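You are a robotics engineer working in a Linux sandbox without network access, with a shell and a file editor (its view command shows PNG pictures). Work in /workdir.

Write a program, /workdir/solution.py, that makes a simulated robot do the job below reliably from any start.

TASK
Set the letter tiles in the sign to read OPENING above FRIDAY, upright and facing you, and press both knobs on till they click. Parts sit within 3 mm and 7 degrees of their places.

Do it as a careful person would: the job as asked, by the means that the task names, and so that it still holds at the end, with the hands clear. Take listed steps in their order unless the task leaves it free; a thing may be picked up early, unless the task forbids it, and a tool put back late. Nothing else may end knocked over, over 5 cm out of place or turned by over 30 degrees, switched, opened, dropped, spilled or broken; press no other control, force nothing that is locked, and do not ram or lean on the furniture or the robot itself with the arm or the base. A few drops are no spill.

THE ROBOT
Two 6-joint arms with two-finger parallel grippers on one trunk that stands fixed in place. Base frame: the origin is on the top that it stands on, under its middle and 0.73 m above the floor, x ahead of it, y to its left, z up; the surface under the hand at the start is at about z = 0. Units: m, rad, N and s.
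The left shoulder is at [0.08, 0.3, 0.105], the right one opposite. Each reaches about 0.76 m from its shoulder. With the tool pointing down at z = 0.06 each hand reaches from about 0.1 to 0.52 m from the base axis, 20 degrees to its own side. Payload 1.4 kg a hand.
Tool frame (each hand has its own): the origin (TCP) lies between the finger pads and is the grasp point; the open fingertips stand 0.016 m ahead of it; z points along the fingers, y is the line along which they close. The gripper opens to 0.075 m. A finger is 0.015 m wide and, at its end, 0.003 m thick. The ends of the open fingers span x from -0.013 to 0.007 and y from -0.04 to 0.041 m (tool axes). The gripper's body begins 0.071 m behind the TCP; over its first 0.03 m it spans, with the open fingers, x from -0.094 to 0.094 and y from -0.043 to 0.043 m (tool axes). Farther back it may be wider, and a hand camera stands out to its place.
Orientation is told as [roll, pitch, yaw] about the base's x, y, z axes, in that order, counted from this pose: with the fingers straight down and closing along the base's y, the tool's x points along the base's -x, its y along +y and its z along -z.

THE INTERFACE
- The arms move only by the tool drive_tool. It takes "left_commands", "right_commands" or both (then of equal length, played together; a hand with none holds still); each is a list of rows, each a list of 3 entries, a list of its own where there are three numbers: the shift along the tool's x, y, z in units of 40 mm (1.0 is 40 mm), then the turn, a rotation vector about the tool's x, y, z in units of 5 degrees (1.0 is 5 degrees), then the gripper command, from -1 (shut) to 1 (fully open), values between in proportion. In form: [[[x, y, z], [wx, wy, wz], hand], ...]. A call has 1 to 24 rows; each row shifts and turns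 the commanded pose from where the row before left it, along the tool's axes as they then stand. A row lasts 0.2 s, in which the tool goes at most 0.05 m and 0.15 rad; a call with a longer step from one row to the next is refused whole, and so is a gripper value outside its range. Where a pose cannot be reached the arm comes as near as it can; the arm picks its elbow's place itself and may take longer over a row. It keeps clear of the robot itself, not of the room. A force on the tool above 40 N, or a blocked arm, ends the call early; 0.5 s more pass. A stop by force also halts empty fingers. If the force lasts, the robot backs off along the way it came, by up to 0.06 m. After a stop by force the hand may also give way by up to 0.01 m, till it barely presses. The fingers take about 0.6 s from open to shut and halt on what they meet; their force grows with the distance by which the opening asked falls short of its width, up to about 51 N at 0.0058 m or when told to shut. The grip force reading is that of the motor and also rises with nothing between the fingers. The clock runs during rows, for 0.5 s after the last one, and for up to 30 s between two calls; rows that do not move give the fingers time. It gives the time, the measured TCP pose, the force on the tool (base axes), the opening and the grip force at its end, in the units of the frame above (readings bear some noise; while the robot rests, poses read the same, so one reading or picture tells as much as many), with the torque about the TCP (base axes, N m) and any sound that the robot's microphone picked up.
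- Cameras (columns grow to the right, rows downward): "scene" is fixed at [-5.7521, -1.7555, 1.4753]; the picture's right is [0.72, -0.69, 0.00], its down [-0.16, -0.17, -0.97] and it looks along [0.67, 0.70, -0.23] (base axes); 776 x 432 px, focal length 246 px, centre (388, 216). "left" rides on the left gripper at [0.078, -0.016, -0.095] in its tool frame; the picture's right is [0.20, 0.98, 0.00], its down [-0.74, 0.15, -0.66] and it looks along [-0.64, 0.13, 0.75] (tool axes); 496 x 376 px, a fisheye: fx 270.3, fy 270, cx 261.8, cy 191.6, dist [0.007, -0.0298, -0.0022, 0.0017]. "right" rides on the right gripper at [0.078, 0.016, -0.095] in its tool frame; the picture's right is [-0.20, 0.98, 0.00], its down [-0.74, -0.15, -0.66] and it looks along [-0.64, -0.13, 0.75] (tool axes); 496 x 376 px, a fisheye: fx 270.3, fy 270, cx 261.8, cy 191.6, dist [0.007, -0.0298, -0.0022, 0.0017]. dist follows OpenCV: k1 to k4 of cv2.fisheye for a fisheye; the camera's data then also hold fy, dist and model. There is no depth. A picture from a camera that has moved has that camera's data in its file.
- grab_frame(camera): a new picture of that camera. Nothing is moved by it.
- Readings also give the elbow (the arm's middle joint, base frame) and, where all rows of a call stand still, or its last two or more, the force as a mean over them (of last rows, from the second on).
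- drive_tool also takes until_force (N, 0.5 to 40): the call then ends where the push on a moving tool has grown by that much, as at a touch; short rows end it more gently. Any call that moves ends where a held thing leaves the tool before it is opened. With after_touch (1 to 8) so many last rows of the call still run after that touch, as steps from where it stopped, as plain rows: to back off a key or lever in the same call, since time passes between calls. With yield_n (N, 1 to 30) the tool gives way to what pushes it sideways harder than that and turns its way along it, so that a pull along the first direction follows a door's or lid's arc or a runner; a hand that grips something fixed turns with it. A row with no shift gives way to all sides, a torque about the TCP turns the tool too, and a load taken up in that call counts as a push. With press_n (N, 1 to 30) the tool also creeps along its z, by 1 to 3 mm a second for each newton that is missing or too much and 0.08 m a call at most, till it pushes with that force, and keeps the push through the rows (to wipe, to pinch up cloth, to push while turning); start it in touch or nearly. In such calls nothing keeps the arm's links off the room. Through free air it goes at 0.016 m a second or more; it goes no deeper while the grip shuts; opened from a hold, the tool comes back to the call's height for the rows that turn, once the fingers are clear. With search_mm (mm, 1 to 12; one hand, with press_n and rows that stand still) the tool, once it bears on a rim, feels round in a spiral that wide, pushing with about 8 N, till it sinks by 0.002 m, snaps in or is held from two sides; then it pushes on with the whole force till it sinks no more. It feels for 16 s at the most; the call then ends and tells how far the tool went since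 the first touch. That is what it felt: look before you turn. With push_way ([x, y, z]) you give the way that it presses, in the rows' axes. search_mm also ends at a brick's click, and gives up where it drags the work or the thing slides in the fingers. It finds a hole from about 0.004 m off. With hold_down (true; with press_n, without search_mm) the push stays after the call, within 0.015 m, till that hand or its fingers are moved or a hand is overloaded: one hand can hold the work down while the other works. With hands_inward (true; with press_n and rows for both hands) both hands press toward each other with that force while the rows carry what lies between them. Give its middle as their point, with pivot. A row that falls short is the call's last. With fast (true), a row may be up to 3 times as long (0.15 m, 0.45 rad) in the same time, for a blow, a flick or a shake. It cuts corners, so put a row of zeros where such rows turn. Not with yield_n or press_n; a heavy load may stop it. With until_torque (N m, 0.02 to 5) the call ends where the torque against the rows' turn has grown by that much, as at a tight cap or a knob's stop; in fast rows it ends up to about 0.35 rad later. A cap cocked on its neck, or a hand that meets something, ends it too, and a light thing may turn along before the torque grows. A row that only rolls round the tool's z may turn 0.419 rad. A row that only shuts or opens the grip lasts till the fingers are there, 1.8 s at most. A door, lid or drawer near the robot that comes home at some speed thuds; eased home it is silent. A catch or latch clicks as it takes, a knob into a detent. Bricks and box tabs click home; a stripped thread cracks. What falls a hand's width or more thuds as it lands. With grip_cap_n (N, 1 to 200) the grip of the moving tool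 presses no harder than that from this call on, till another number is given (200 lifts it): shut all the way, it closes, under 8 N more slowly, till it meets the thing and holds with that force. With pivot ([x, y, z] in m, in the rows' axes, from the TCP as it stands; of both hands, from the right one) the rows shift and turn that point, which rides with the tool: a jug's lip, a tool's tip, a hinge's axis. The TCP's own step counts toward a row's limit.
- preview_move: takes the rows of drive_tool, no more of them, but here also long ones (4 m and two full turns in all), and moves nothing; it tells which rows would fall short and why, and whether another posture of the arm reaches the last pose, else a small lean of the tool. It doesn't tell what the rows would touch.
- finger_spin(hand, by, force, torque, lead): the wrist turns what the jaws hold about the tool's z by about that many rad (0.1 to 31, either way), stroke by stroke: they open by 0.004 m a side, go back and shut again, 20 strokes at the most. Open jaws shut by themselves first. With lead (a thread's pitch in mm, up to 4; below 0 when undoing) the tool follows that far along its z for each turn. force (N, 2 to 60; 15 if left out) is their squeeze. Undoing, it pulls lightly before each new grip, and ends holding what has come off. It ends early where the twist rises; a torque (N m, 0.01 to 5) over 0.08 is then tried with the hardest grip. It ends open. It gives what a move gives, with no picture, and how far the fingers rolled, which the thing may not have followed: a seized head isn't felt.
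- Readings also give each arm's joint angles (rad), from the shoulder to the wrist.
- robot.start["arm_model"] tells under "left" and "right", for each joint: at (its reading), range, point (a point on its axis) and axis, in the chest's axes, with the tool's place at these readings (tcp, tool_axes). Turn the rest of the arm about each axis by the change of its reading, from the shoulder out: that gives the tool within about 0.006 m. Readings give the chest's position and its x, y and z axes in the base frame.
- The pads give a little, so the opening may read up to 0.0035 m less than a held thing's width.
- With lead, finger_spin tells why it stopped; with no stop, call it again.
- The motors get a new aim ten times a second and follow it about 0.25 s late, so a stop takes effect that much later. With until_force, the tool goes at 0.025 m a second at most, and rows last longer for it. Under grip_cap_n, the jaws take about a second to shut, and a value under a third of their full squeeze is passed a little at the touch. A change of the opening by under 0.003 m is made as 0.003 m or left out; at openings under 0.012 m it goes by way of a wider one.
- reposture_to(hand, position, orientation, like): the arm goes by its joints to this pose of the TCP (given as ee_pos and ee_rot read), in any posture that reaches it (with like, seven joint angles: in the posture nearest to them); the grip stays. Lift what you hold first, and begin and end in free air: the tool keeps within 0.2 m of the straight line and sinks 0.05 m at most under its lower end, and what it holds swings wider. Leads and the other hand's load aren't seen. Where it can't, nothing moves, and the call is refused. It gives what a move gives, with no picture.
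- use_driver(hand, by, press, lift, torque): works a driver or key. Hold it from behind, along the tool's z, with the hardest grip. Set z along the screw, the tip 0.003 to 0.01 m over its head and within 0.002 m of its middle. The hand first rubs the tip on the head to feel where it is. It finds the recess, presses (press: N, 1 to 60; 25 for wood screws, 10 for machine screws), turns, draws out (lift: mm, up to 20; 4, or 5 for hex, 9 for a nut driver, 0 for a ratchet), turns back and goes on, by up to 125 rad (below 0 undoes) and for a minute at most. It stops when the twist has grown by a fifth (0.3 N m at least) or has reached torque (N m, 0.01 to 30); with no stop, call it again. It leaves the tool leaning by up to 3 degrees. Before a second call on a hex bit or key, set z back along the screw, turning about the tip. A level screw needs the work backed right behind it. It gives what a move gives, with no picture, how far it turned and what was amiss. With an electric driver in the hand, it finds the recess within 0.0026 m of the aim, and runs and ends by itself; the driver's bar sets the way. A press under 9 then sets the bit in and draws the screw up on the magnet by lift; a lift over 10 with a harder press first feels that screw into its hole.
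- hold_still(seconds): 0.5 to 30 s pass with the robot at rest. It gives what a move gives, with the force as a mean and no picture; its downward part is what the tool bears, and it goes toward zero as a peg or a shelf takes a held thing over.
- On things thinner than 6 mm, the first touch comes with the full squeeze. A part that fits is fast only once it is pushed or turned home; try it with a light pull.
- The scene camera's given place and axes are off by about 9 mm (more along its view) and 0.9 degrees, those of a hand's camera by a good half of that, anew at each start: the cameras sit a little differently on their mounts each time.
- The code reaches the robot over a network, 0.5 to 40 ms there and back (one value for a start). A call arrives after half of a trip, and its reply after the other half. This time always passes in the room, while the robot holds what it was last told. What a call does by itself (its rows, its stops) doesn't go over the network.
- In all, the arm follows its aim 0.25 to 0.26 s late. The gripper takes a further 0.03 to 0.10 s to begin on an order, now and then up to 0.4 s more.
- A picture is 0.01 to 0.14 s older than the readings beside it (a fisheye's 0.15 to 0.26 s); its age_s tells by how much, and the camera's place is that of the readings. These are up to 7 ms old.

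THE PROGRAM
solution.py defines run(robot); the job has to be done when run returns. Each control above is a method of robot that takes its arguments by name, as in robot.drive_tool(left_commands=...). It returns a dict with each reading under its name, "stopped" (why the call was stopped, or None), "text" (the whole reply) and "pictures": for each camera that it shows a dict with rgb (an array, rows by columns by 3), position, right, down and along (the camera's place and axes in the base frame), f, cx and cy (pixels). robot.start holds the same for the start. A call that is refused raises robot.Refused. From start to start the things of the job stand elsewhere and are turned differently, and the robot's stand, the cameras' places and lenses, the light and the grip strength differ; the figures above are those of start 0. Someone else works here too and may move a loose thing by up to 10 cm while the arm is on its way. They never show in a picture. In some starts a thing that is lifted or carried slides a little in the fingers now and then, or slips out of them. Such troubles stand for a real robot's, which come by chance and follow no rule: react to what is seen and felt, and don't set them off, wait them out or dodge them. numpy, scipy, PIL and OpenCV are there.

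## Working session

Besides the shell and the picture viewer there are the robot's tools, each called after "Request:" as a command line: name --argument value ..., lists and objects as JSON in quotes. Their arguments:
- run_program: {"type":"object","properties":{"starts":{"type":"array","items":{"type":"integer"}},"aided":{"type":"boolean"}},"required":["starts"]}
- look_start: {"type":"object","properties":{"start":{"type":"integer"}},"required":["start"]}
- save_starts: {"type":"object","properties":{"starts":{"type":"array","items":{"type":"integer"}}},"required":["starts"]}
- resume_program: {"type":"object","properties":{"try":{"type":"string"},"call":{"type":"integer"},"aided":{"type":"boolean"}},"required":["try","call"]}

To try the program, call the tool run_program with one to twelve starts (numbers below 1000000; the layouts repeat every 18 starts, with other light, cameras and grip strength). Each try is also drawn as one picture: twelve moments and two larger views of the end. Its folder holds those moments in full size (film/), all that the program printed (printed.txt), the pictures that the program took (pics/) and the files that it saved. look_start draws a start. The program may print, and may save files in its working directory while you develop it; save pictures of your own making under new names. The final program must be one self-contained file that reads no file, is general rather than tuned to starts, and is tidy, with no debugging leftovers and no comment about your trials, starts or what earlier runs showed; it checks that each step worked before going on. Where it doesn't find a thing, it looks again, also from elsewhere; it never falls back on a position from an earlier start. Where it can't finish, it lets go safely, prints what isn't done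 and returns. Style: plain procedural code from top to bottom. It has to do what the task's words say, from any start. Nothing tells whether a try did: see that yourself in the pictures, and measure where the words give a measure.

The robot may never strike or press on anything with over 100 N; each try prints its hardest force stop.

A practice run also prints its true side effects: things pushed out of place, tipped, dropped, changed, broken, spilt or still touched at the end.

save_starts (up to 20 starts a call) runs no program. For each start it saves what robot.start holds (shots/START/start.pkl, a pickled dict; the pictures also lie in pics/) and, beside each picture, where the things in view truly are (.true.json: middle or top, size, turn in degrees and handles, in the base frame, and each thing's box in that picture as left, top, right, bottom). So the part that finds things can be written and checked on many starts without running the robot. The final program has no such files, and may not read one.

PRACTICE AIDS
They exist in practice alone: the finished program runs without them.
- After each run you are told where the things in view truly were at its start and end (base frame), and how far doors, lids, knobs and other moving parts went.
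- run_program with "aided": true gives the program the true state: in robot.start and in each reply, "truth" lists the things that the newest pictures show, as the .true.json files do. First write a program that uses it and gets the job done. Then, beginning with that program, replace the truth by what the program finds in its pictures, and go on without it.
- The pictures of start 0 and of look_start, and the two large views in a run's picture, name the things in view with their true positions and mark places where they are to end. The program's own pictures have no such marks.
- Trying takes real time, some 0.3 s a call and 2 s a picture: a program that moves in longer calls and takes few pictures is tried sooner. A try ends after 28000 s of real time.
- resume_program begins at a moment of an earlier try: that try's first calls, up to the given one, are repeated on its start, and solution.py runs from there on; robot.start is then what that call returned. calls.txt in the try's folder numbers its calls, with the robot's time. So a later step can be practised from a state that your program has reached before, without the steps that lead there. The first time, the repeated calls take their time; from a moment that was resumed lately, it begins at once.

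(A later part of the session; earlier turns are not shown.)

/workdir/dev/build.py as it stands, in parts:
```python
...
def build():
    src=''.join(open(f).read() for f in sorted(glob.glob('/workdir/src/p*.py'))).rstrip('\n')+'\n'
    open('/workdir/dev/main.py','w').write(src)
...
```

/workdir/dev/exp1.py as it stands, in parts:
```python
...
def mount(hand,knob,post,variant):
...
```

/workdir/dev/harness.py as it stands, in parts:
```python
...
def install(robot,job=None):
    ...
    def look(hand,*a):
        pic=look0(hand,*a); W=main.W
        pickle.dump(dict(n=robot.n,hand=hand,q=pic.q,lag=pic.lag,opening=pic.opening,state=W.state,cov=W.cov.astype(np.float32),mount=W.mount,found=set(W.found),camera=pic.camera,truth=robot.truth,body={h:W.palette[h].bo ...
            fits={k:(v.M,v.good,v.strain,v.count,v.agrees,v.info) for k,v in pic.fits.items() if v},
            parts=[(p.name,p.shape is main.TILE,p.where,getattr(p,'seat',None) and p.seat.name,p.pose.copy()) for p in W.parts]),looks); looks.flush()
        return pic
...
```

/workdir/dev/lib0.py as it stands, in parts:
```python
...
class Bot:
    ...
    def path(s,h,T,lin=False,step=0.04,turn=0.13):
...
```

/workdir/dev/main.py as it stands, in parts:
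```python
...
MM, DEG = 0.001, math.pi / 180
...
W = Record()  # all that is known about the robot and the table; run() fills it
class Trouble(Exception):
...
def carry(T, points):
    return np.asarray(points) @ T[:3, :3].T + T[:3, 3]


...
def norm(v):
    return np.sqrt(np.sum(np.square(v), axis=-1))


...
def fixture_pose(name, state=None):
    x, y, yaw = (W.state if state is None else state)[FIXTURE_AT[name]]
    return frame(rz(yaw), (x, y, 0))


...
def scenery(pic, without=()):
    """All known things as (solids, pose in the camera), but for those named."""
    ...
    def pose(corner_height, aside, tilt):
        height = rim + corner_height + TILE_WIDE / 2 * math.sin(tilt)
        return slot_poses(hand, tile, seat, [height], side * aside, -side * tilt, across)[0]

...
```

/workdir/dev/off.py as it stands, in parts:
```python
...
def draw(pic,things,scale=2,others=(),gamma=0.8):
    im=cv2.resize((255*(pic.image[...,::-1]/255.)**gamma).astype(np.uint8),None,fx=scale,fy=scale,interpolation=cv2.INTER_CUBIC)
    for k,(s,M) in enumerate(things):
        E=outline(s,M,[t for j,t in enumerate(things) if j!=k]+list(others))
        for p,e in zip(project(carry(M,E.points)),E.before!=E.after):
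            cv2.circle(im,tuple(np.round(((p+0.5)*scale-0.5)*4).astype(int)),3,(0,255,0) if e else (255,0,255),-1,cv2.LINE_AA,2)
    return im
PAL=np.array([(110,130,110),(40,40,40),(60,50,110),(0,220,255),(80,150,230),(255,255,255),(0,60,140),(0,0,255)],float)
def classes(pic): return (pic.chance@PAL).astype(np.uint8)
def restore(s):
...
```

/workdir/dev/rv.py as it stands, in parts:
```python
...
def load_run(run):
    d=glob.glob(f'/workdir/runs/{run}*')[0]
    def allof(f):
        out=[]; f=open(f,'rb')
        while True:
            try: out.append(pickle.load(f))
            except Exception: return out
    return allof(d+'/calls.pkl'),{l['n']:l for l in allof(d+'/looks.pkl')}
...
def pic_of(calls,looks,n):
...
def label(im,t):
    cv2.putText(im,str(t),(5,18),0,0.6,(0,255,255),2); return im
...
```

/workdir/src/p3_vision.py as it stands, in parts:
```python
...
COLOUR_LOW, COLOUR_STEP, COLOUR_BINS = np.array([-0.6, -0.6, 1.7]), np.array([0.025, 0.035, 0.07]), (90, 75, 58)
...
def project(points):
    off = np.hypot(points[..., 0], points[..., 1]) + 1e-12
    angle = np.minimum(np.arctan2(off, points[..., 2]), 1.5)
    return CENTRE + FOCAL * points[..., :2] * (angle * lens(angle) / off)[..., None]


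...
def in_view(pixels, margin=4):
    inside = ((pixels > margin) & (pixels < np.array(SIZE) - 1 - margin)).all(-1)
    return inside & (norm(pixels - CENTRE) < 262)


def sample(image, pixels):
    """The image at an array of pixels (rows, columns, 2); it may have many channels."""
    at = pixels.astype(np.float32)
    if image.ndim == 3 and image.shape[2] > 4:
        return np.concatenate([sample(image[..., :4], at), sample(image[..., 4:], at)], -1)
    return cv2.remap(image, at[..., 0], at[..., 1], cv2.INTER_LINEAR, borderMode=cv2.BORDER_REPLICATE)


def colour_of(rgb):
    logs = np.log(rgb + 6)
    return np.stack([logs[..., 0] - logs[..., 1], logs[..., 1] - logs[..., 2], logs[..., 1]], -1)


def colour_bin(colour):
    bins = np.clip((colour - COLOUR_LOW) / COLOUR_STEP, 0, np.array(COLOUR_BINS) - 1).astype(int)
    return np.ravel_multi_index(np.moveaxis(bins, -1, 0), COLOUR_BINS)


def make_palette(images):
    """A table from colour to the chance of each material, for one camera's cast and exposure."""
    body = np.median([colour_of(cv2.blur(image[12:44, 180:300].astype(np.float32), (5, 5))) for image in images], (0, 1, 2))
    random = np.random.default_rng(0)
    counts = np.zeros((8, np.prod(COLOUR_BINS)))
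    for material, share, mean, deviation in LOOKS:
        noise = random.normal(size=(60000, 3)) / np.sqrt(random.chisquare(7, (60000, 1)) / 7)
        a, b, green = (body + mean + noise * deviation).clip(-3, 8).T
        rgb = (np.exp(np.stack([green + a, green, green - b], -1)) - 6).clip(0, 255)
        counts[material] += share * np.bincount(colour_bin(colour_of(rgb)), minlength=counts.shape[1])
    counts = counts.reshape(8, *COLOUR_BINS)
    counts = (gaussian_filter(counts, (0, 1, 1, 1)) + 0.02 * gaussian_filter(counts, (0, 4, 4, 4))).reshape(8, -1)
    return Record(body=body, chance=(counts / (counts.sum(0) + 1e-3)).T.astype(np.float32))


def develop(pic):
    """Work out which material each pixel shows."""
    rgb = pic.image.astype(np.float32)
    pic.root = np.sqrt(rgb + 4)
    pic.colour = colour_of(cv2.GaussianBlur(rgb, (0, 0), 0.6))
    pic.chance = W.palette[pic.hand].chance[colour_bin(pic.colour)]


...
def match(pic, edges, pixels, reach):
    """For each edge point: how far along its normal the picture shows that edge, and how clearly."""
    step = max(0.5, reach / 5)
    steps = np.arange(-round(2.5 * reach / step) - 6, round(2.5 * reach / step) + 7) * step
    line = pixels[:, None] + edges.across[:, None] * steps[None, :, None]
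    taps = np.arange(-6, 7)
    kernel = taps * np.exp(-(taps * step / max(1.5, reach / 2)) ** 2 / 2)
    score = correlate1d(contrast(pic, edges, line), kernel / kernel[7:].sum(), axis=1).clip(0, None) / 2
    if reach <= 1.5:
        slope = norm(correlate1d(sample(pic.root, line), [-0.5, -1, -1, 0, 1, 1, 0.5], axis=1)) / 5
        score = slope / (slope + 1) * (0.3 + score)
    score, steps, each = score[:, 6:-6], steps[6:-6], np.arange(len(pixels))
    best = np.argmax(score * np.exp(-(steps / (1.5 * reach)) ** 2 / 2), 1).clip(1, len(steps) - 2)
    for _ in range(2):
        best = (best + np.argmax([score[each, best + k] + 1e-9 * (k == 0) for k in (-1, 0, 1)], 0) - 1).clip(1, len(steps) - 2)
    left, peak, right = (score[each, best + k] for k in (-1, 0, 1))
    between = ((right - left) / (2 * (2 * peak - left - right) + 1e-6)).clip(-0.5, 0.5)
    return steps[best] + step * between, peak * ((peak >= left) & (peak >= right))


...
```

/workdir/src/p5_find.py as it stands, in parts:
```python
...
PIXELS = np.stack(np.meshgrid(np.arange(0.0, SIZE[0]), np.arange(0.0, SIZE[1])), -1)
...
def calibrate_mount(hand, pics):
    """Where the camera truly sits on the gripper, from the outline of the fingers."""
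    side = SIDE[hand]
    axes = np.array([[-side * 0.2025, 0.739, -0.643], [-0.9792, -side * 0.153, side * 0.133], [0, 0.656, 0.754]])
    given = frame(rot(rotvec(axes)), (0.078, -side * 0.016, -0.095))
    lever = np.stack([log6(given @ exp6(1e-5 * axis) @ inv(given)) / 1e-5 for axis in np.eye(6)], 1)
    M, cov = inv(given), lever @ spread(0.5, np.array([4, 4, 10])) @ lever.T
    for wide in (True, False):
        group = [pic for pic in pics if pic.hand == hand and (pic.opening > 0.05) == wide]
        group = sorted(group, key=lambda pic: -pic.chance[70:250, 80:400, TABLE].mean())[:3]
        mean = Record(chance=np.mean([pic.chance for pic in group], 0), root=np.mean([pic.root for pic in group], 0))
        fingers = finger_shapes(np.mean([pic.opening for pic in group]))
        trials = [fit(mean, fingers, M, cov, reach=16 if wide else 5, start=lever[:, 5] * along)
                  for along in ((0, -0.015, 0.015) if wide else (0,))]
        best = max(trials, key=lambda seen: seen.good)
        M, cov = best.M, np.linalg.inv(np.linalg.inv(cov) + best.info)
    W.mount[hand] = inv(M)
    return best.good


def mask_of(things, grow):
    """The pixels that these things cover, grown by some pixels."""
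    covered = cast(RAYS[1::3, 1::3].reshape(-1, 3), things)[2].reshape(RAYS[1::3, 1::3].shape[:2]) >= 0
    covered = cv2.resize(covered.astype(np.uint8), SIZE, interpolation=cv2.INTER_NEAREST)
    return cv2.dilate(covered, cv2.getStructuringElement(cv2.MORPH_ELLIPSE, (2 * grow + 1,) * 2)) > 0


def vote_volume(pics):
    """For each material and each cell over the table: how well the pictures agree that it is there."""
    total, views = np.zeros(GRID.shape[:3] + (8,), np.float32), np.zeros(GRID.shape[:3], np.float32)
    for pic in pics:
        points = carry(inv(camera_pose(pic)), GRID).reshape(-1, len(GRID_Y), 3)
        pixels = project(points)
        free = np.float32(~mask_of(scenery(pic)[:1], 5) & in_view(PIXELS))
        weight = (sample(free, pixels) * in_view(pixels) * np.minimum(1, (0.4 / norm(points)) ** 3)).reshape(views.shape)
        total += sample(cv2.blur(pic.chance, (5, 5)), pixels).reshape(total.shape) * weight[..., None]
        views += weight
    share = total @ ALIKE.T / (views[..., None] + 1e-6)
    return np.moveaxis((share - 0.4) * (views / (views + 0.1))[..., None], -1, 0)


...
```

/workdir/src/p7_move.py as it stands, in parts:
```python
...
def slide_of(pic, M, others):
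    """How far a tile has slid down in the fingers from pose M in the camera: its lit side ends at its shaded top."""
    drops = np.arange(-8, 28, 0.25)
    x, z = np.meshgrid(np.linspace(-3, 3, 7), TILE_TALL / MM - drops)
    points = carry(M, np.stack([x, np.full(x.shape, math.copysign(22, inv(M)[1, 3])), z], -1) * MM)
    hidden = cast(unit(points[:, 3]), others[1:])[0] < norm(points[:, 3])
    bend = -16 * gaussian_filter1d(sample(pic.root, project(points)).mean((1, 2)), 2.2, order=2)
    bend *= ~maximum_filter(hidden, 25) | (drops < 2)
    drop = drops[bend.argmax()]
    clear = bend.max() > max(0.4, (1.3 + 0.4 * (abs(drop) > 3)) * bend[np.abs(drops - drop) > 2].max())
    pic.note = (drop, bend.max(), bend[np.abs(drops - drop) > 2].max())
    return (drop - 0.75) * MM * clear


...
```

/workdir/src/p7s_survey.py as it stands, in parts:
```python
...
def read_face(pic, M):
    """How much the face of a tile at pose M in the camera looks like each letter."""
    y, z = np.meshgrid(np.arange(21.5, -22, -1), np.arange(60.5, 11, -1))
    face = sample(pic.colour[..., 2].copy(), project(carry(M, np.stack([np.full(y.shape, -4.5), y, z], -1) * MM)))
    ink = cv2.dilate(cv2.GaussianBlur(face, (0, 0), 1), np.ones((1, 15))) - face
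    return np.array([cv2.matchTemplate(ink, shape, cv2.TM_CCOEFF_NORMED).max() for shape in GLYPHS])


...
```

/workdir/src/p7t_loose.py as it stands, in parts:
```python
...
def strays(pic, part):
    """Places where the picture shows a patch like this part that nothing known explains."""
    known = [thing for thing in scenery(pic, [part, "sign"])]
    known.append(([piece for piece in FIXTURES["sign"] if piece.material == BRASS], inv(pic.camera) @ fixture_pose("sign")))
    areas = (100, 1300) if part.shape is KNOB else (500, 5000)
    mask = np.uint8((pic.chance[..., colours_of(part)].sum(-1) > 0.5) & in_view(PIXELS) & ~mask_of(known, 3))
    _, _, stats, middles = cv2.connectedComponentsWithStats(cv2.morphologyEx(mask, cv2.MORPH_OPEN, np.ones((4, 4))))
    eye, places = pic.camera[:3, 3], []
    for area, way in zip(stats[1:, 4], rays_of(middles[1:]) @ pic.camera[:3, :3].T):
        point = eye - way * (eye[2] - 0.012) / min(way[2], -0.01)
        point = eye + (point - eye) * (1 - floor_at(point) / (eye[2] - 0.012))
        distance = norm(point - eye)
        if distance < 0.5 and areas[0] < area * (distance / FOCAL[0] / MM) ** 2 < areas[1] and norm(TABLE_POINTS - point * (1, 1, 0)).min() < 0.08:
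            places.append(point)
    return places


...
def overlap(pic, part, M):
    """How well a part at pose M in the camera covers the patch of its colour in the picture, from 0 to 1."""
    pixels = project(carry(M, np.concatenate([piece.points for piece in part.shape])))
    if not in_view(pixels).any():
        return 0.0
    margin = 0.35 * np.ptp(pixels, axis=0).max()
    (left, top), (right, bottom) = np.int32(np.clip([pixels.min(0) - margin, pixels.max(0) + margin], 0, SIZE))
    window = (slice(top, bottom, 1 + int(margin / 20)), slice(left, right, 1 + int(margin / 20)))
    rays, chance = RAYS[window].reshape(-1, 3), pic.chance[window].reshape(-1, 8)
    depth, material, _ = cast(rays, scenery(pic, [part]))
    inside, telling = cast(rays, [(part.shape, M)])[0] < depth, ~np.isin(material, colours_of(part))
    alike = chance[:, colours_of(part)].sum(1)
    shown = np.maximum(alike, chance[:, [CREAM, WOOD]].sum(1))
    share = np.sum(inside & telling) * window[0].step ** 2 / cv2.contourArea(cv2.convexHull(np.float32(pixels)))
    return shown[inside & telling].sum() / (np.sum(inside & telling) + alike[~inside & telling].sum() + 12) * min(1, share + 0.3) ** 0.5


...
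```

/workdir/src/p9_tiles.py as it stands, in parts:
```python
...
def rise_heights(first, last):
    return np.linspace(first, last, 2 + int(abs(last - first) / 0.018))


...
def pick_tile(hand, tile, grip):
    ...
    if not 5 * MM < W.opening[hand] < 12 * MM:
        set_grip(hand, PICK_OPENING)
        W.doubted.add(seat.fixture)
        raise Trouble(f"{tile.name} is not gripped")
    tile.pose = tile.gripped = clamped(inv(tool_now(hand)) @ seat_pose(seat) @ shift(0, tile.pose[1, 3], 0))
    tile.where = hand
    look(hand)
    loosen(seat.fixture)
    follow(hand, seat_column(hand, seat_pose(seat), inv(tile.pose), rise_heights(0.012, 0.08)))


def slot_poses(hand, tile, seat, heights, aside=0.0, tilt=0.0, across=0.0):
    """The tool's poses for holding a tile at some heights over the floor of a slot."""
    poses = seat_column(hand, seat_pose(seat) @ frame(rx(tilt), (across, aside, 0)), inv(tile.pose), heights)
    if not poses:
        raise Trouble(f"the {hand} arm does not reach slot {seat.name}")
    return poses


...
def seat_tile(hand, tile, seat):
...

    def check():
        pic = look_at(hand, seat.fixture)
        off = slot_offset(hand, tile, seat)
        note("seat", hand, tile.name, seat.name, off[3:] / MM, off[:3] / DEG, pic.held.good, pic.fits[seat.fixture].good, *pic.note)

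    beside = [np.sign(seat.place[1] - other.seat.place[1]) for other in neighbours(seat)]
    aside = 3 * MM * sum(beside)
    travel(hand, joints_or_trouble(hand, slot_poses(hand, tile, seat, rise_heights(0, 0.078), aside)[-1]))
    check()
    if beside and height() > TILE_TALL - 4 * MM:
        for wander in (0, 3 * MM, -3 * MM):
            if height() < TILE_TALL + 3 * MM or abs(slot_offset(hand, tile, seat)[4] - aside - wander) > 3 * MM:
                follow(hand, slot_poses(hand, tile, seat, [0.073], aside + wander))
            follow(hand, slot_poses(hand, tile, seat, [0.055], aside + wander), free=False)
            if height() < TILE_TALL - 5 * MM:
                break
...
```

View /tmp/v.png

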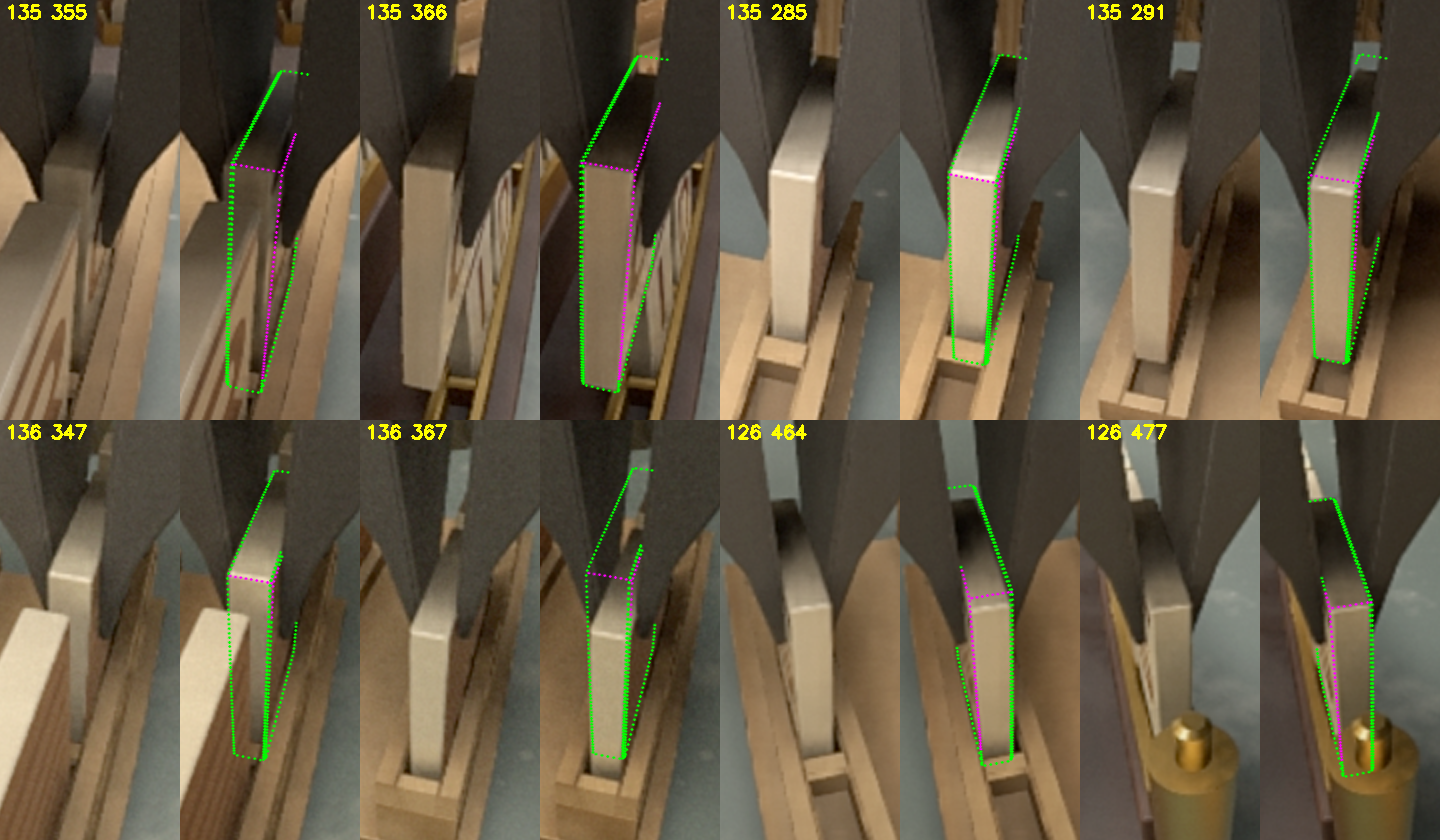

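```bash
cd /workdir; grep -n "\.chance\|\.root\|\.colour\b" src/*.py | cut -c1-170; python3 - <<'E'
def sub(f,*pairs):
    p='/workdir/src/'+f; s=open(p).read()
    for a,b in pairs:
        assert s.count(a)==1,(f,a,s.count(a)); s=s.replace(a,b)
    open(p,'w').write(s)
sub('p3_vision.py',
('''    """The image at an array of pixels (rows, columns, 2); it may have many channels."""''','''    """An image of bytes at an array of pixels (rows, columns, 2), from 0 to 1; it may have many channels."""'''),
('cv2.INTER_LINEAR, borderMode=cv2.BORDER_REPLICATE)','cv2.INTER_LINEAR, borderMode=cv2.BORDER_REPLICATE) / np.float32(255)'),
('counts = np.zeros((8, np.prod(COLOUR_BINS)))','counts = np.zeros((8, np.prod(COLOUR_BINS)), np.float32)'),
('return Record(body=body, chance=(counts / (counts.sum(0) + 1e-3)).T.astype(np.float32))','return np.ascontiguousarray((255 * counts / (counts.sum(0) + 1e-3)).T.round(), np.uint8)'),
('''    pic.root = np.sqrt(rgb + 4)
    pic.colour = colour_of(cv2.GaussianBlur(rgb, (0, 0), 0.6))
    pic.chance = W.palette[pic.hand].chance[colour_bin(pic.colour)]
''','''    pic.root = np.uint8(15.8 * np.sqrt(rgb + 4) + 0.5)
    pic.chance = W.palette[pic.hand][colour_bin(colour_of(cv2.GaussianBlur(rgb, (0, 0), 0.6)))]
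'''),
('slope = norm(correlate1d(sample(pic.root, line), [-0.5, -1, -1, 0, 1, 1, 0.5], axis=1)) / 5','slope = 3.2 * norm(correlate1d(sample(pic.root, line), [-0.5, -1, -1, 0, 1, 1, 0.5], axis=1))'))
sub('p5_find.py',
('mean = Record(chance=np.mean([pic.chance for pic in group], 0), root=np.mean([pic.root for pic in group], 0))',
 'mean = Record(**{layer: np.uint8(np.mean([vars(pic)[layer] for pic in group], 0, np.float32)) for layer in ("chance", "root")})'),
('free = np.float32(~mask_of(scenery(pic)[:1], 5) & in_view(PIXELS))','free = 255 * np.uint8(~mask_of(scenery(pic)[:1], 5) & in_view(PIXELS))'))
sub('p7_move.py',('bend = -16 * gaussian_filter1d(','bend = -258 * gaussian_filter1d('))
sub('p7s_survey.py',
('face = sample(pic.colour[..., 2].copy(), project(carry(M, np.stack([np.full(y.shape, -4.5), y, z], -1) * MM)))',
 'pixels = project(carry(M, np.stack([np.full(y.shape, -4.5), y, z], -1) * MM))\n    face = np.log(sample(cv2.GaussianBlur(pic.image, (0, 0), 0.6), pixels)[..., 1] + np.float32(0.025))'))
sub('p7t_loose.py',('.sum(-1) > 0.5) & in_view','.sum(-1) > 127) & in_view'),('pic.chance[window].reshape(-1, 8)','pic.chance[window].reshape(-1, 8) / 255'))
sub('p9_tiles.py',('rise_heights(0.012, 0.08)','rise_heights(0.012, 0.09)'),('slot_poses(hand, tile, seat, rise_heights(0, 0.078), aside)','slot_poses(hand, tile, seat, rise_heights(0, 0.088), aside)'))
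E
sed -i 's/,body={h:W.palette\[h\].body for h in W.palette}//' dev/harness.py; sed -i 's/def classes(pic): return (pic.chance@PAL)/def classes(pic): return (pic.chance@PAL\/255)/' dev/off.py
cd dev; python3 replay.py 018_start130 60;  python3 replay.py 018_start131 60 | tail -4
```

```text
src/p3_vision.py:82:    pic.root = np.sqrt(rgb + 4)
src/p3_vision.py:83:    pic.colour = colour_of(cv2.GaussianBlur(rgb, (0, 0), 0.6))
src/p3_vision.py:84:    pic.chance = W.palette[pic.hand].chance[colour_bin(pic.colour)]
src/p3_vision.py:132:    chance, each = sample(pic.chance, line), np.arange(len(line))
src/p3_vision.py:145:        slope = norm(correlate1d(sample(pic.root, line), [-0.5, -1, -1, 0, 1, 1, 0.5], axis=1)) / 5
src/p5_find.py:22:        group = sorted(group, key=lambda pic: -pic.chance[70:250, 80:400, TABLE].mean())[:3]
src/p5_find.py:23:        mean = Record(chance=np.mean([pic.chance for pic in group], 0), root=np.mean([pic.root for pic in group], 0))
src/p5_find.py:48:        total += sample(cv2.blur(pic.chance, (5, 5)), pixels).reshape(total.shape) * weight[..., None]
src/p7_move.py:299:    bend = -16 * gaussian_filter1d(sample(pic.root, project(points)).mean((1, 2)), 2.2, order=2)
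src/p7s_survey.py:39:    face = sample(pic.colour[..., 2].copy(), project(carry(M, np.stack([np.full(y.shape, -4.5), y, z], -1) * MM)))
src/p7t_loose.py:31:    mask = np.uint8((pic.chance[..., colours_of(part)].sum(-1) > 0.5) & in_view(PIXELS) & ~mask_of(known, 3))
src/p7t_loose.py:61:    rays, chance = RAYS[window].reshape(-1, 3), pic.chance[window].reshape(-1, 8)
start ['13204', '13204'] 0.0
import ['118492', '118492'] 0.6
make_palette ['184472', '157012'] 1.1
make_palette ['184472', '172308'] 1.3
calibrate_mount ['193164', '193164'] 1.8
calibrate_mount ['193164', '193164'] 2.1
vote_volume ['224092', '224092'] 3.1
find_fixture ['224836', '224836'] 3.8
vote_volume ['224840', '224840'] 5.8
find_fixture ['224856', '224856'] 6.5
vote_volume ['224856', '224856'] 7.0
find_fixture ['224884', '224884'] 7.7
vote_volume ['224904', '224904'] 12.5
find_fixture ['224916', '224916'] 13.8
find_fixture ['224924', '224924'] 14.7
survey ['224768', '183636'] 14.7
sight_loose ['224768', '189960'] 18.5
sight_loose ['224768', '189984'] 22.3
end ['224768', '190000'] 22.4
{'sign': 0.9597943352608449, 'left': 0.8547002180505805, 'right': 0.8851093655222146, 'drawing': 0.6963475874762992, 'carton': 0.6424791666666667} [ 0.301 -0.102 -0.009  0.361  0.295  0.614  0.393 -0.49   0.075  0.606
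  0.175 -0.009  0.638 -0.506  0.088]
sight_loose ['224748', '202924'] 30.7
end ['224748', '203092'] 31.0
{'sign': 0.9511522537331618, 'left': 0.8601407794624547, 'right': 0.8865577656564532, 'drawing': 0.549563577801534, 'carton': 0.7007722007722008} [ 0.308 -0.101 -0.004  0.217  0.243 -0.272  0.306 -0.457  0.244  0.494
  0.149  0.301  0.648 -0.503  0.101]
```

```bash
cd /workdir; grep -v "   move" runs/018_start126/log.txt | grep -n "tile D\|tile A\|inspected" | cut -c1-220 | tail -32; grep "PRINT\|REPLY\|REFUSED" runs/018_start133/log.txt | cut -c1-160
```

```text
152: 298 pick right tile D [-0.3 1.1 -0.4] 0.60 0.22
153: 303 seat right tile D sign 2.4 [1.5 -3.7 74.7] [0.86 -0.41 -0.46] 0.62 0.98 0.25 0.30 [1.5 -0.1 0.1] [0.2 1.7 -1.4]
154: 306 seat right tile D sign 2.4 [4.0 3.9 23.8] [6.0 -0.6 0.3] 0.78 0.96 0.29 0.29 [-0.49 0.03 0.06] [0.05 0.20 -0.50]
159: 313 left tile D [-0.55 0.13 -0.18] [0.19 0.38 -0.07] 1.00
169: 333 PRINT tile A: from left 1.3 to sign 2.5 with the right hand
170: 337 pick right tile A [-4.2 -0.9 2.0] 0.83 0.43 [0.10 0.33 0.13]
171: 339 pick right tile A [4.1 -1.0 1.5] 0.77 0.32
172: 340 pick right tile A [0.2 1.5 1.0] 0.77 0.32
173: 345 seat right tile A sign 2.5 [1.0 0.8 76.0] [-0.01 -0.21 -0.55] 0.58 0.98 0.24 0.28 [-3.0 0.4 -0.2] [-0.6 -4.4 2.9]
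174: 348 seat right tile A sign 2.5 [1.2 -12.6 26.1] [-17.1 0.0 0.2] 0.50 0.91 0.21 0.26 [-11.5 0.0 -0.1] [-0.2 -10.5 2.0]
182: 356 seat right tile A sign 2.5 [-0.4 -2.6 19.4] [-5.7 0.4 -0.0] 0.50 0.98 0.20 0.21 [2.5 -0.1 -0.1] [-0.0 1.5 -0.4]
188: 362 seat right tile A sign 2.5 [-1.1 -6.2 21.1] [-7.9 0.3 0.1] 0.48 0.96 0.21 0.22 [4.2 -0.1 -0.1] [-0.0 2.2 -0.5]
193: 367 seat right tile A sign 2.5 [-0.2 -6.4 22.2] [-8.1 0.2 0.0] 0.53 0.97 0.22 0.23 [3.1 -0.0 -0.1] [-0.0 1.5 -0.4]
197: 371 seat right tile A sign 2.5 [0.4 -3.6 21.2] [-5.8 -0.1 0.2] 0.47 0.95 0.21 0.22 [3.1 -0.1 -0.0] [0.0 1.9 -0.6]
201: 375 seat right tile A sign 2.5 [0.6 -2.2 22.3] [-5.6 -0.3 0.1] 0.64 0.96 0.24 0.24 [2.6 -0.1 -0.0] [0.0 1.7 -0.6]
208: 382 seat right tile A sign 2.5 [-1.6 -2.9 20.0] [-5.6 0.1 -0.1] 0.43 0.98 0.19 0.20 [2.8 -0.1 -0.1] [-0.0 1.5 -0.4]
214: 388 seat right tile A sign 2.5 [-1.0 -1.9 19.7] [4.9 0.4 0.1] 0.56 0.98 0.20 0.20 [-0.01 -0.00 -0.01] [-0.03 -0.62 0.22]
223: 398 seat right tile A sign 2.5 [-1.5 -2.6 21.2] [-9.3 0.5 -0.0] 0.62 0.99 0.23 0.24 [2.9 -0.1 -0.0] [-0.0 1.8 -0.5]
229: 404 seat right tile A sign 2.5 [-0.3 -0.2 21.4] [7.1 0.2 -0.6] 0.45 0.98 0.18 0.19 [3.0 -0.1 -0.0] [0.0 1.8 -0.5]
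238: 414 seat right tile A sign 2.5 [-0.5 -0.1 19.7] [7.3 0.5 -0.7] 0.45 0.98 0.17 0.18 [2.3 -0.0 -0.0] [0.0 1.6 -0.4]
247: 424 seat right tile A sign 2.5 [-0.1 -1.8 19.8] [-5.6 -0.0 0.3] 0.59 0.98 0.22 0.22 [2.3 -0.0 -0.0] [0.0 1.6 -0.5]
251: 426 PRINT tile A does not go into slot sign 2.5; trying anew
252: 430 seat right tile A left 1.3 [-4.4 0.7 78.6] [0.47 0.24 0.03] 0.64 0.98 0.34 0.34 [0.44 -0.02 -0.02] [-0.04 -0.18 0.22]
253: 432 seat right tile A left 1.3 [-3.0 -4.2 17.4] [-6.1 1.4 0.1] 0.56 0.96 0.32 0.35 [2.5 -0.3 0.1] [0.3 2.3 -0.5]
257: 438 left tile A [-0.5 0.0 -1.8] [-0.4 1.0 0.2] 0.87
258: 438 PRINT tile A: from left 1.3 to sign 2.5 with the right hand
259: 440 pick right tile A [2.0 -1.7 1.6] 0.80 0.38 [-0.01 0.75 0.18]
260: 442 pick right tile A [-0.4 -1.7 -2.1] 0.91 0.34
261: 447 seat right tile A sign 2.5 [-0.4 10.7 76.7] [2.6 0.3 -0.5] 0.80 0.99 0.31 0.33 [-0.83 0.01 0.01] [0.1 0.3 -1.1]
262: 451 seat right tile A sign 2.5 [1.4 -2.4 21.9] [-5.8 0.5 0.6] 0.77 0.95 0.33 0.35 [-1.5 -0.1 -0.1] [-0.0 -2.1 -0.3]
267: 458 left tile A [-0.04 0.08 -0.13] [-0.53 -0.19 -0.42] 0.99
371: 605 inspected sign [0.82 1.00 1.00 1.00 1.00 1.00 0.82 0.71 0.87 1.00 1.00 0.88 0.71] [0.82 1.00 1.00 1.00 1.00 1.00 0.82 0.71 0.87 1.00 1.00 0.88 0.71] [0.81 0.91 0.96 1.00 0.97 0.46 0.67 1.00 0.76 0.82 0.78 0.92 0
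  42 PRINT the first knob: to a better place with the left hand
  62 PRINT the second knob: to a better place with the right hand
  85 PRINT tile P: from right 1.2 to sign 1.7 with the right hand
 105 PRINT tile P: from sign 1.7 to sign 1.2 with the right hand
 124 PRINT tile F: from right 2.2 to sign 1.7 with the right hand
 150 PRINT tile F: from sign 1.7 to sign 2.1 with the right hand
 168 PRINT tile N: from right 2.3 to sign 1.6 with the right hand
 186 PRINT tile E: from right 2.1 to sign 1.7 with the right hand
 243 PRINT the right arm does not reach slot sign 1.7; trying anew
 256 PRINT tile E: from right 2.1 to sign 2.6 with the right hand
 273 PRINT tile E: from sign 2.6 to sign 1.3 with the right hand
 294 PRINT tile A: from left 1.3 to sign 2.5 with the left hand
 315 PRINT tile N: from left 1.2 to sign 1.4 with the left hand
 334 PRINT tile I: from right 1.4 to sign 2.6 with the right hand
 355 PRINT tile I: from sign 2.6 to sign 1.5 with the right hand
 375 PRINT tile D: from left 1.1 to sign 2.4 with the left hand
 397 PRINT tile I: from left 1.4 to sign 2.3 with the left hand
 416 PRINT tile G: from left 2.2 to sign 2.2 with the left hand
 437 PRINT tile G: from sign 2.2 to sign 1.7 with the right hand
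 460 PRINT tile R: from left 2.1 to sign 2.2 with the left hand
 482 PRINT tile O: from left 2.3 to sign 1.1 with the left hand
 514 PRINT tile Y: from right 1.1 to sign 2.6 with the right hand
 534 PRINT the second knob: to the left post with the right hand
 537 REPLY None [('right hand out of reach, approached as far as the arm can', "row 2 (row 2: the arm would meet the robot's body; short by 0.01 m and 0.017 rad
 537 PRINT the right arm was stopped: right hand out of reach, approached as far as the arm can: row 2 (row 2: the arm would meet the robot's body; short by 0.0
 539 PRINT the first knob: to the left post with the left hand
 608 PRINT the first knob does not go onto the left post; trying anew
 618 PRINT the first knob: to the left post with the left hand
 683 PRINT the first knob does not go onto the left post; trying anew
 694 PRINT the first knob: to the left post with the left hand
 701 PRINT the first knob is not gripped; trying anew
 702 PRINT the second knob: to a better place with the left hand
 721 PRINT the second knob: to the left post with the right hand
 726 REPLY None [('right hand out of reach, approached as far as the arm can', "row 3 (row 3: the arm would meet the robot's body; short by 0.008 m and 0.0 rad)
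 726 PRINT the right arm was stopped: right hand out of reach, approached as far as the arm can: row 3 (row 3: the arm would meet the robot's body; short by 0.0
 728 PRINT the second knob: to a better place with the right hand
 751 PRINT the second knob: to the left post with the right hand
 784 REPLY None [('heard', 'snap')]
 787 PRINT the first knob: to a better place with the left hand
 807 PRINT the first knob: to the right post with the right hand
 841 REPLY None [('heard', 'snap')]
 851 PRINT The sign is set and both knobs have clicked.
```

```bash
cd /workdir; grep -v "   move" runs/018_start133/log.txt | awk '$1>=186 && $1<=215' | cut -c1-170; echo ...; grep -v "   move" runs/018_start133/log.txt | awk '$1>=539 && $1<=575' | cut -c1-190; grep "inspected sign" runs/018_start126/log.txt | cut -c150-
```

```text
 186 left tile N [0.1 0.1 1.2] [-0.73 0.16 -0.51] 0.86
 186 PRINT tile E: from right 2.1 to sign 1.7 with the right hand
 188 pick right tile E [-2.1 1.4 -0.9] 0.79 0.39 [-0.03 0.18 0.25]
 190 pick right tile E [-2.4 0.1 1.5] 0.62 0.26
 191 pick right tile E [0.2 -0.3 -1.5] 0.62 0.26
 196 seat right tile E sign 1.7 [-4.1 -1.4 76.7] [-0.5 -3.4 -0.0] 0.72 0.68 0.25 0.28 [5.3 -0.2 -0.1] [0.2 5.1 2.7]
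 199 seat right tile E sign 1.7 [2.5 3.2 23.9] [5.8 -0.2 0.0] 0.68 0.70 0.23 0.25 [10.2 -0.1 -0.0] [0.2 7.6 -1.2]
 199   hover [2.5 0.2 2.5 0.2] [5.8 -0.2 0.0 2.5 3.2 23.9]
 200   hover [0.39 0.76 0.33 0.12] [5.9 -0.1 0.1 0.3 4.0 21.8]
 201   entered [-0.4 3.3 16.0] [4.8 -0.4 0.5] [-1.5 -1.6 10.3]
 202   blocked 16.41 0.00
 204 seat right tile E sign 1.7 [-0.1 5.8 22.5] [7.9 -0.2 0.0] 0.49 0.66 0.19 0.21 [10.1 -0.0 -0.0] [0.1 8.5 -0.6]
 204   hover [0.13 0.09 0.31 0.08] [7.9 -0.2 0.0 -0.1 5.8 22.5]
 205   entered [-0.7 3.6 15.4] [6.0 -0.3 0.1] [-1.2 -2.2 9.9]
 206   blocked 16.02 0.00
 208 seat right tile E sign 1.7 [-0.4 11.7 21.2] [16.2 0.3 -0.1] 0.46 0.66 0.19 0.24 [10.2 -0.1 -0.0] [0.1 8.4 -0.5]
 208   hover [1.3 8.4 1.1 10.2] [16.2 0.3 -0.1 -0.4 11.7 21.2]
 209   hover [4.6 2.1 3.1 0.9] [6.9 -3.3 1.4 4.9 5.1 24.7]
 210   hover [2.3 0.3 1.8 0.6] [6.6 -3.4 0.0 3.1 3.4 23.2]
 211   hover [0.29 0.30 0.01 0.51] [6.5 -3.0 0.0 1.1 3.0 21.4]
 212   entered [-0.3 0.1 14.6] [3.5 -0.7 0.7] [-1.4 0.5 5.8]
 213   blocked 15.30 0.00
 215 seat right tile E sign 1.7 [-0.2 4.7 18.8] [5.4 0.3 0.4] 0.59 0.73 0.22 0.22 [-0.18 0.00 -0.01] [0.01 0.14 0.16]
 215   hover [1.2 1.1 2.7 0.6] [5.4 0.3 0.4 -0.2 4.7 18.8]
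...
 539 costs 0.07 inf
 539 PRINT the first knob: to the left post with the left hand
 543 loose the first knob 10 0.90 0.34 0.93 67 0.32 [224.7 203.8 10.8] [-0.02 0.99 0.10]
 545 loose the first knob 10 0.89 0.31 0.91 92 0.63 [224.9 204.1 9.6] [-0.00 0.99 0.10]
 547   down 1.00 3.41 [-0.9 8.3 12.3]
 547 touched 1.96
 548 loose the first knob 10 0.89 0.31 0.92 98 0.50 [224.6 204.0 10.1] [-0.01 1.00 0.10]
 548 pick knob [0.3 0.3 0.8 1.3 -2.2 -2.8]
 549 pick knob [-0.0 1.1 -0.3 1.3 -2.3 -2.9]
 550 pick knob [-0.1 1.0 -0.2 1.4 -2.0 -2.5]
 552 gripped 24.10
 554 held [0.40 0.23 -0.30] [-2.8 0.1 7.7] 0.65 92 0.25 0.25 [-0.6 1.4 0.0] [-0.38 -0.02 -0.05]
 557 above [2.5 -5.6 47.4]
 558   aimed 24.00 [-0.6 -2.0 26.3] [0.80 -0.70 0.80]
 559 near [-0.9 -2.4 26.6] 0.54 0.16 0.93 0.16 0.17 [-0.9 -2.5 0.2] [-2.1 0.0 -0.4]
 560   aimed 16.00 [-0.3 -1.5 16.2] [2.4 -1.2 -0.6]
 561   aimed 16.00 [0.8 0.1 17.4] [1.8 -0.7 0.6]
 562   aimed 5.00 [0.9 -3.1 9.8] [-2.6 1.8 3.0]
 563   aimed 0.00 [0.6 -3.5 8.9] [-4.5 2.0 7.3]
 564 down [-2.9 -0.4 10.1]
 565   aimed 24.00 [-0.8 3.7 21.0] [-3.1 1.0 -2.8]
 566 near [-2.7 3.9 20.7] 0.48 0.16 0.88 0.16 0.19 [-0.26 -0.57 0.18] [5.3 0.0 -1.1]
 567   aimed 16.00 [0.7 -0.5 17.1] [-2.4 1.1 -2.2]
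 568   aimed 5.00 [3.1 -1.5 13.6] [0.0 -0.5 3.2]
 569   aimed 0.00 [5.7 -5.5 11.7] [-1.0 3.1 4.9]
 570 down [7.3 -5.8 12.2]
 571   aimed 24.00 [0.6 -0.4 22.8] [-1.7 0.6 -3.1]
 572 near [1.4 -1.3 22.0] 0.52 0.15 0.90 0.15 0.22 [-0.4 5.6 0.1] [3.8 -0.1 -1.3]
 573   aimed 16.00 [2.1 -0.7 18.9] [1.7 -1.2 0.0]
 574   aimed 16.00 [1.7 -2.6 13.9] [-1.5 0.2 0.1]
 575   aimed 5.00 [7.9 -5.2 13.4] [0.7 -0.4 2.9]
.71] [0.81 0.91 0.96 1.00 0.97 0.46 0.67 1.00 0.76 0.82 0.78 0.92 0.98]
```

```bash
cd /workdir/dev; python3 - <<'E'
from rv import *
calls,looks=load_run('018_start133'); print([n for n in looks if 538<n<612])
calls,looks=load_run('018_start126'); print([n for n in looks if n>590])
for n in sorted(looks):
    if n>=313 and looks[n]['truth']:
        for t in looks[n]['truth']:
            if 'tile' in t['name'] and 'D' in t['name'].split()[-1] and 'holder' not in t['name']: print(n,t['name'],np.round(t['centre'],4),t.get('tilt'),end=' | ')
E
```

```text
[543, 545, 548, 554, 557, 559, 564, 566, 570, 572, 577, 579, 583, 585, 589, 592, 596, 598, 602, 604, 608, 611]
[592, 595, 597, 605]
```

```bash
cd /workdir/dev; cat zoom.py; python3 - <<'E'
from rv import *
calls,looks=load_run('018_start133')
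ims=[]; k=3
for n in [554,557,559,564,566,570,572,577]:
    pic=pic_of(calls,looks,n); x0,y0,w,h=170,165,120,120
    raw=cv2.resize((255*(pic.image[...,::-1]/255.)**0.7).astype(np.uint8),None,fx=k,fy=k,interpolation=cv2.INTER_CUBIC)
    th=scenery(pic); ov=draw(pic,th[1:],k,th[:1])
    ims.append(np.hstack([label(raw[y0*k:(y0+h)*k,x0*k:(x0+w)*k].copy(),n),ov[y0*k:(y0+h)*k,x0*k:(x0+w)*k]]))
    p=[p for p in W.parts if p.where==pic.hand][0]; T=pic.camera@inv(W.mount[pic.hand])@p.pose
    tr={t['name']:t for t in looks[n]['truth']}
    sg=[t for t in looks[n]['truth'] if t['name']=='sign'] 
    for t in looks[n]['truth']:
        if 'knob' in t['name'] and norm(np.array(t['centre'])-T[:3,3])<0.05: print(n,(np.array(t['centre'])-carry(T,(0,0,-0.006)))/MM,t.get('tilt'),'est tilt',np.degrees(np.arccos(T[2,2])).round(1),p.pose[:3,3]/MM,[ (np.array(s['centre'])[:2]-fixture_pose('sign')[:2,3])/MM for s in sg])
cv2.imwrite('/tmp/v.png',np.vstack([np.hstack(ims[i:i+2]) for i in range(0,len(ims),2)]))
E
```

```text
from rv import *
ims=[]; x0,y0,w,h,k=eval(sys.argv[2]) if len(sys.argv)>2 else (160,100,130,220,3)
for run,n in eval(sys.argv[1]):
    calls,looks=load_run(run); pic=pic_of(calls,looks,n)
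    raw=cv2.resize((255*(pic.image[...,::-1]/255.)**0.7).astype(np.uint8),None,fx=k,fy=k,interpolation=cv2.INTER_CUBIC)
    ov=overlay(pic,k)
    ims.append(np.vstack([label(raw[y0*k:(y0+h)*k,x0*k:(x0+w)*k].copy(),n),ov[y0*k:(y0+h)*k,x0*k:(x0+w)*k]]))
cv2.imwrite('/tmp/v.png',np.hstack(ims))
554 [13.476  2.148  1.687] 84 est tilt 84.4 [-2.826  0.084  7.704] []
557 [14.782  4.022  0.621] 6 est tilt 2.3 [-3.444  0.008  7.826] []
559 [14.22   4.387  0.406] 7 est tilt 1.6 [-3.488  0.056  7.943] []
564 [19.09   1.913  0.947] 6 est tilt 1.6 [ 0.508 -0.1    4.599] []
566 [18.349  1.631 -0.667] 6 est tilt 2.3 [-0.745  0.038  3.558] []
570 [18.379  1.761  1.792] 6 est tilt 3.9 [ 0.552 -0.091  4.411] []
572 [15.371  4.38   0.202] 5 est tilt 7.4 [-2.453 -0.165  7.513] []
577 [15.929  3.517  0.919] 10 est tilt 3.4 [-2.13  -0.085  7.051] []
```

View /tmp/v.png

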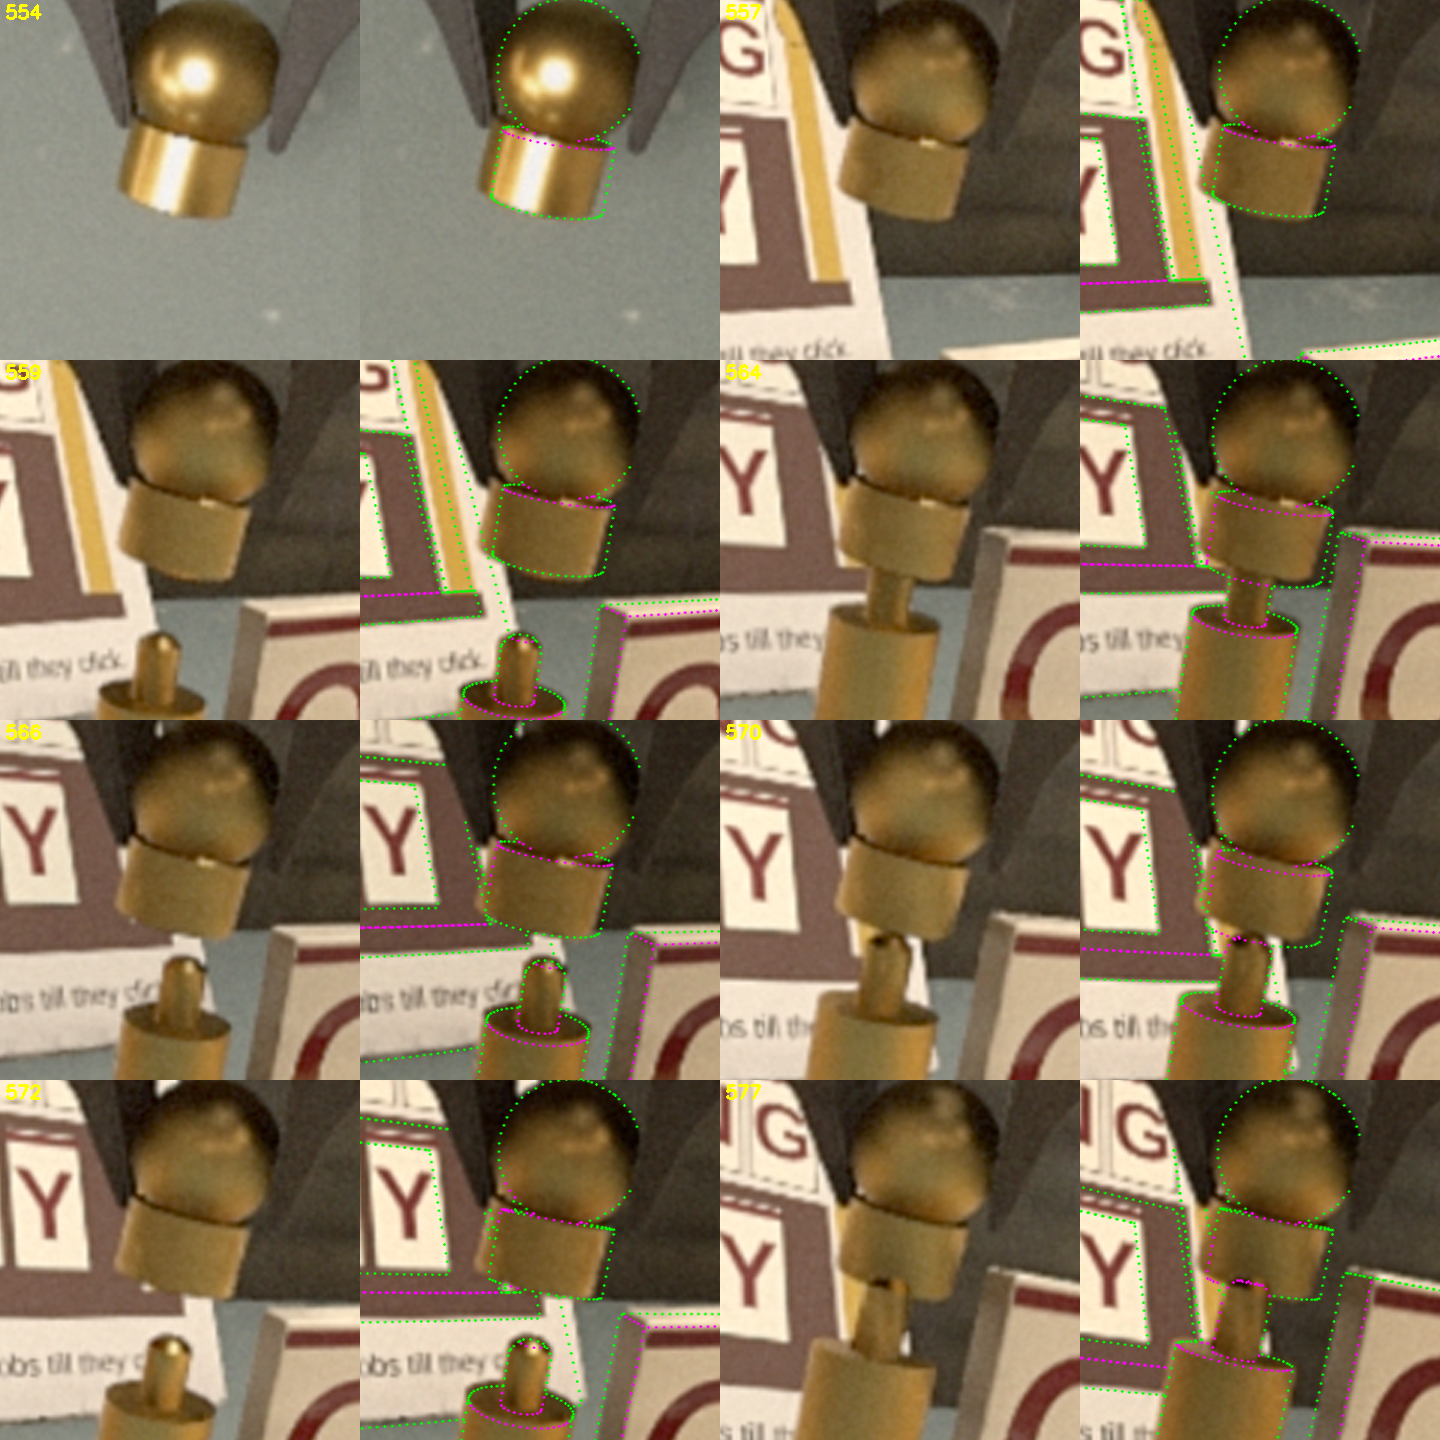

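```bash
cd /workdir; for d in runs/01[678]_*; do echo -n "$(basename $d): "; grep -v "   move" $d/log.txt | awk '/ above /{if(s)printf "%s | ",s; s=""} /^ *[0-9]+ near /{s=s sprintf("(%s) ",$7)} END{print s}' ; done 2>/dev/null | cut -c1-200; python3 - <<'E'
import sys; sys.path.insert(0,'/workdir/dev')
from rv import *
calls,looks=load_run('018_start133'); print([t for t in looks[559]['truth'] if 'knob' in t['name'] or 'sign' in t['name']])
E
```

```text
016_start54: 
016_start55: (12.7]) 
016_start63: (6.4]) 
016_start67: (10.7])  | (12.7]) 
017_start108: (0.30) (0.25)  | (0.25) 
017_start109: (0.20)  | (0.32) (0.35) 
017_start110: (0.28)  | (0.20) 
017_start112: (0.22) (0.21)  | (0.29) 
017_start114: (0.41)  | (0.31) 
017_start116: 
017_start117: (0.22)  | (0.23) 
017_start120: (0.34) 
017_start121: (0.31)  | (0.26) 
017_start124: (0.23)  | (0.21) (0.22) (0.22) 
018_start126: (0.31)  | (0.27) 
018_start127: (0.25) (0.27)  | (0.28) (0.24) 
018_start128: (0.20)  | (0.17) (0.17) 
018_start129: (0.22)  | (0.22) (0.20) (0.22) 
018_start130: 
018_start131: (0.25)  | (0.22) 
018_start132: 
018_start133: (0.16) (0.16) (0.15) (0.18) (0.19) (0.19) (0.23) (0.23)  | (0.16) (0.12) (0.14) (0.14) (0.17) (0.16) (0.17) (0.17)  | (0.21)  | (0.26) 
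018_start134: (0.45)  | (0.28) 
018_start135: (0.26) (0.28)  | (0.29) 
018_start136: (0.43)  | (0.24) 
018_start138: (0.26)  | (0.25) 
[{'name': 'sign knob', 'centre': [0.337, 0.091, 0.149], 'size': [0.026, 0.025, 0.036], 'yaw': 57.0, 'tilt': 7, 'foot_top_z': [0.129, 0.169]}, {'name': 'sign knob', 'centre': [0.167, -0.097, 0.012], 'size': [0.026, 0.025, 0.036], 'yaw': -136.0, 'tilt': 84, 'foot_top_z': [-0.002, 0.026]}]
```

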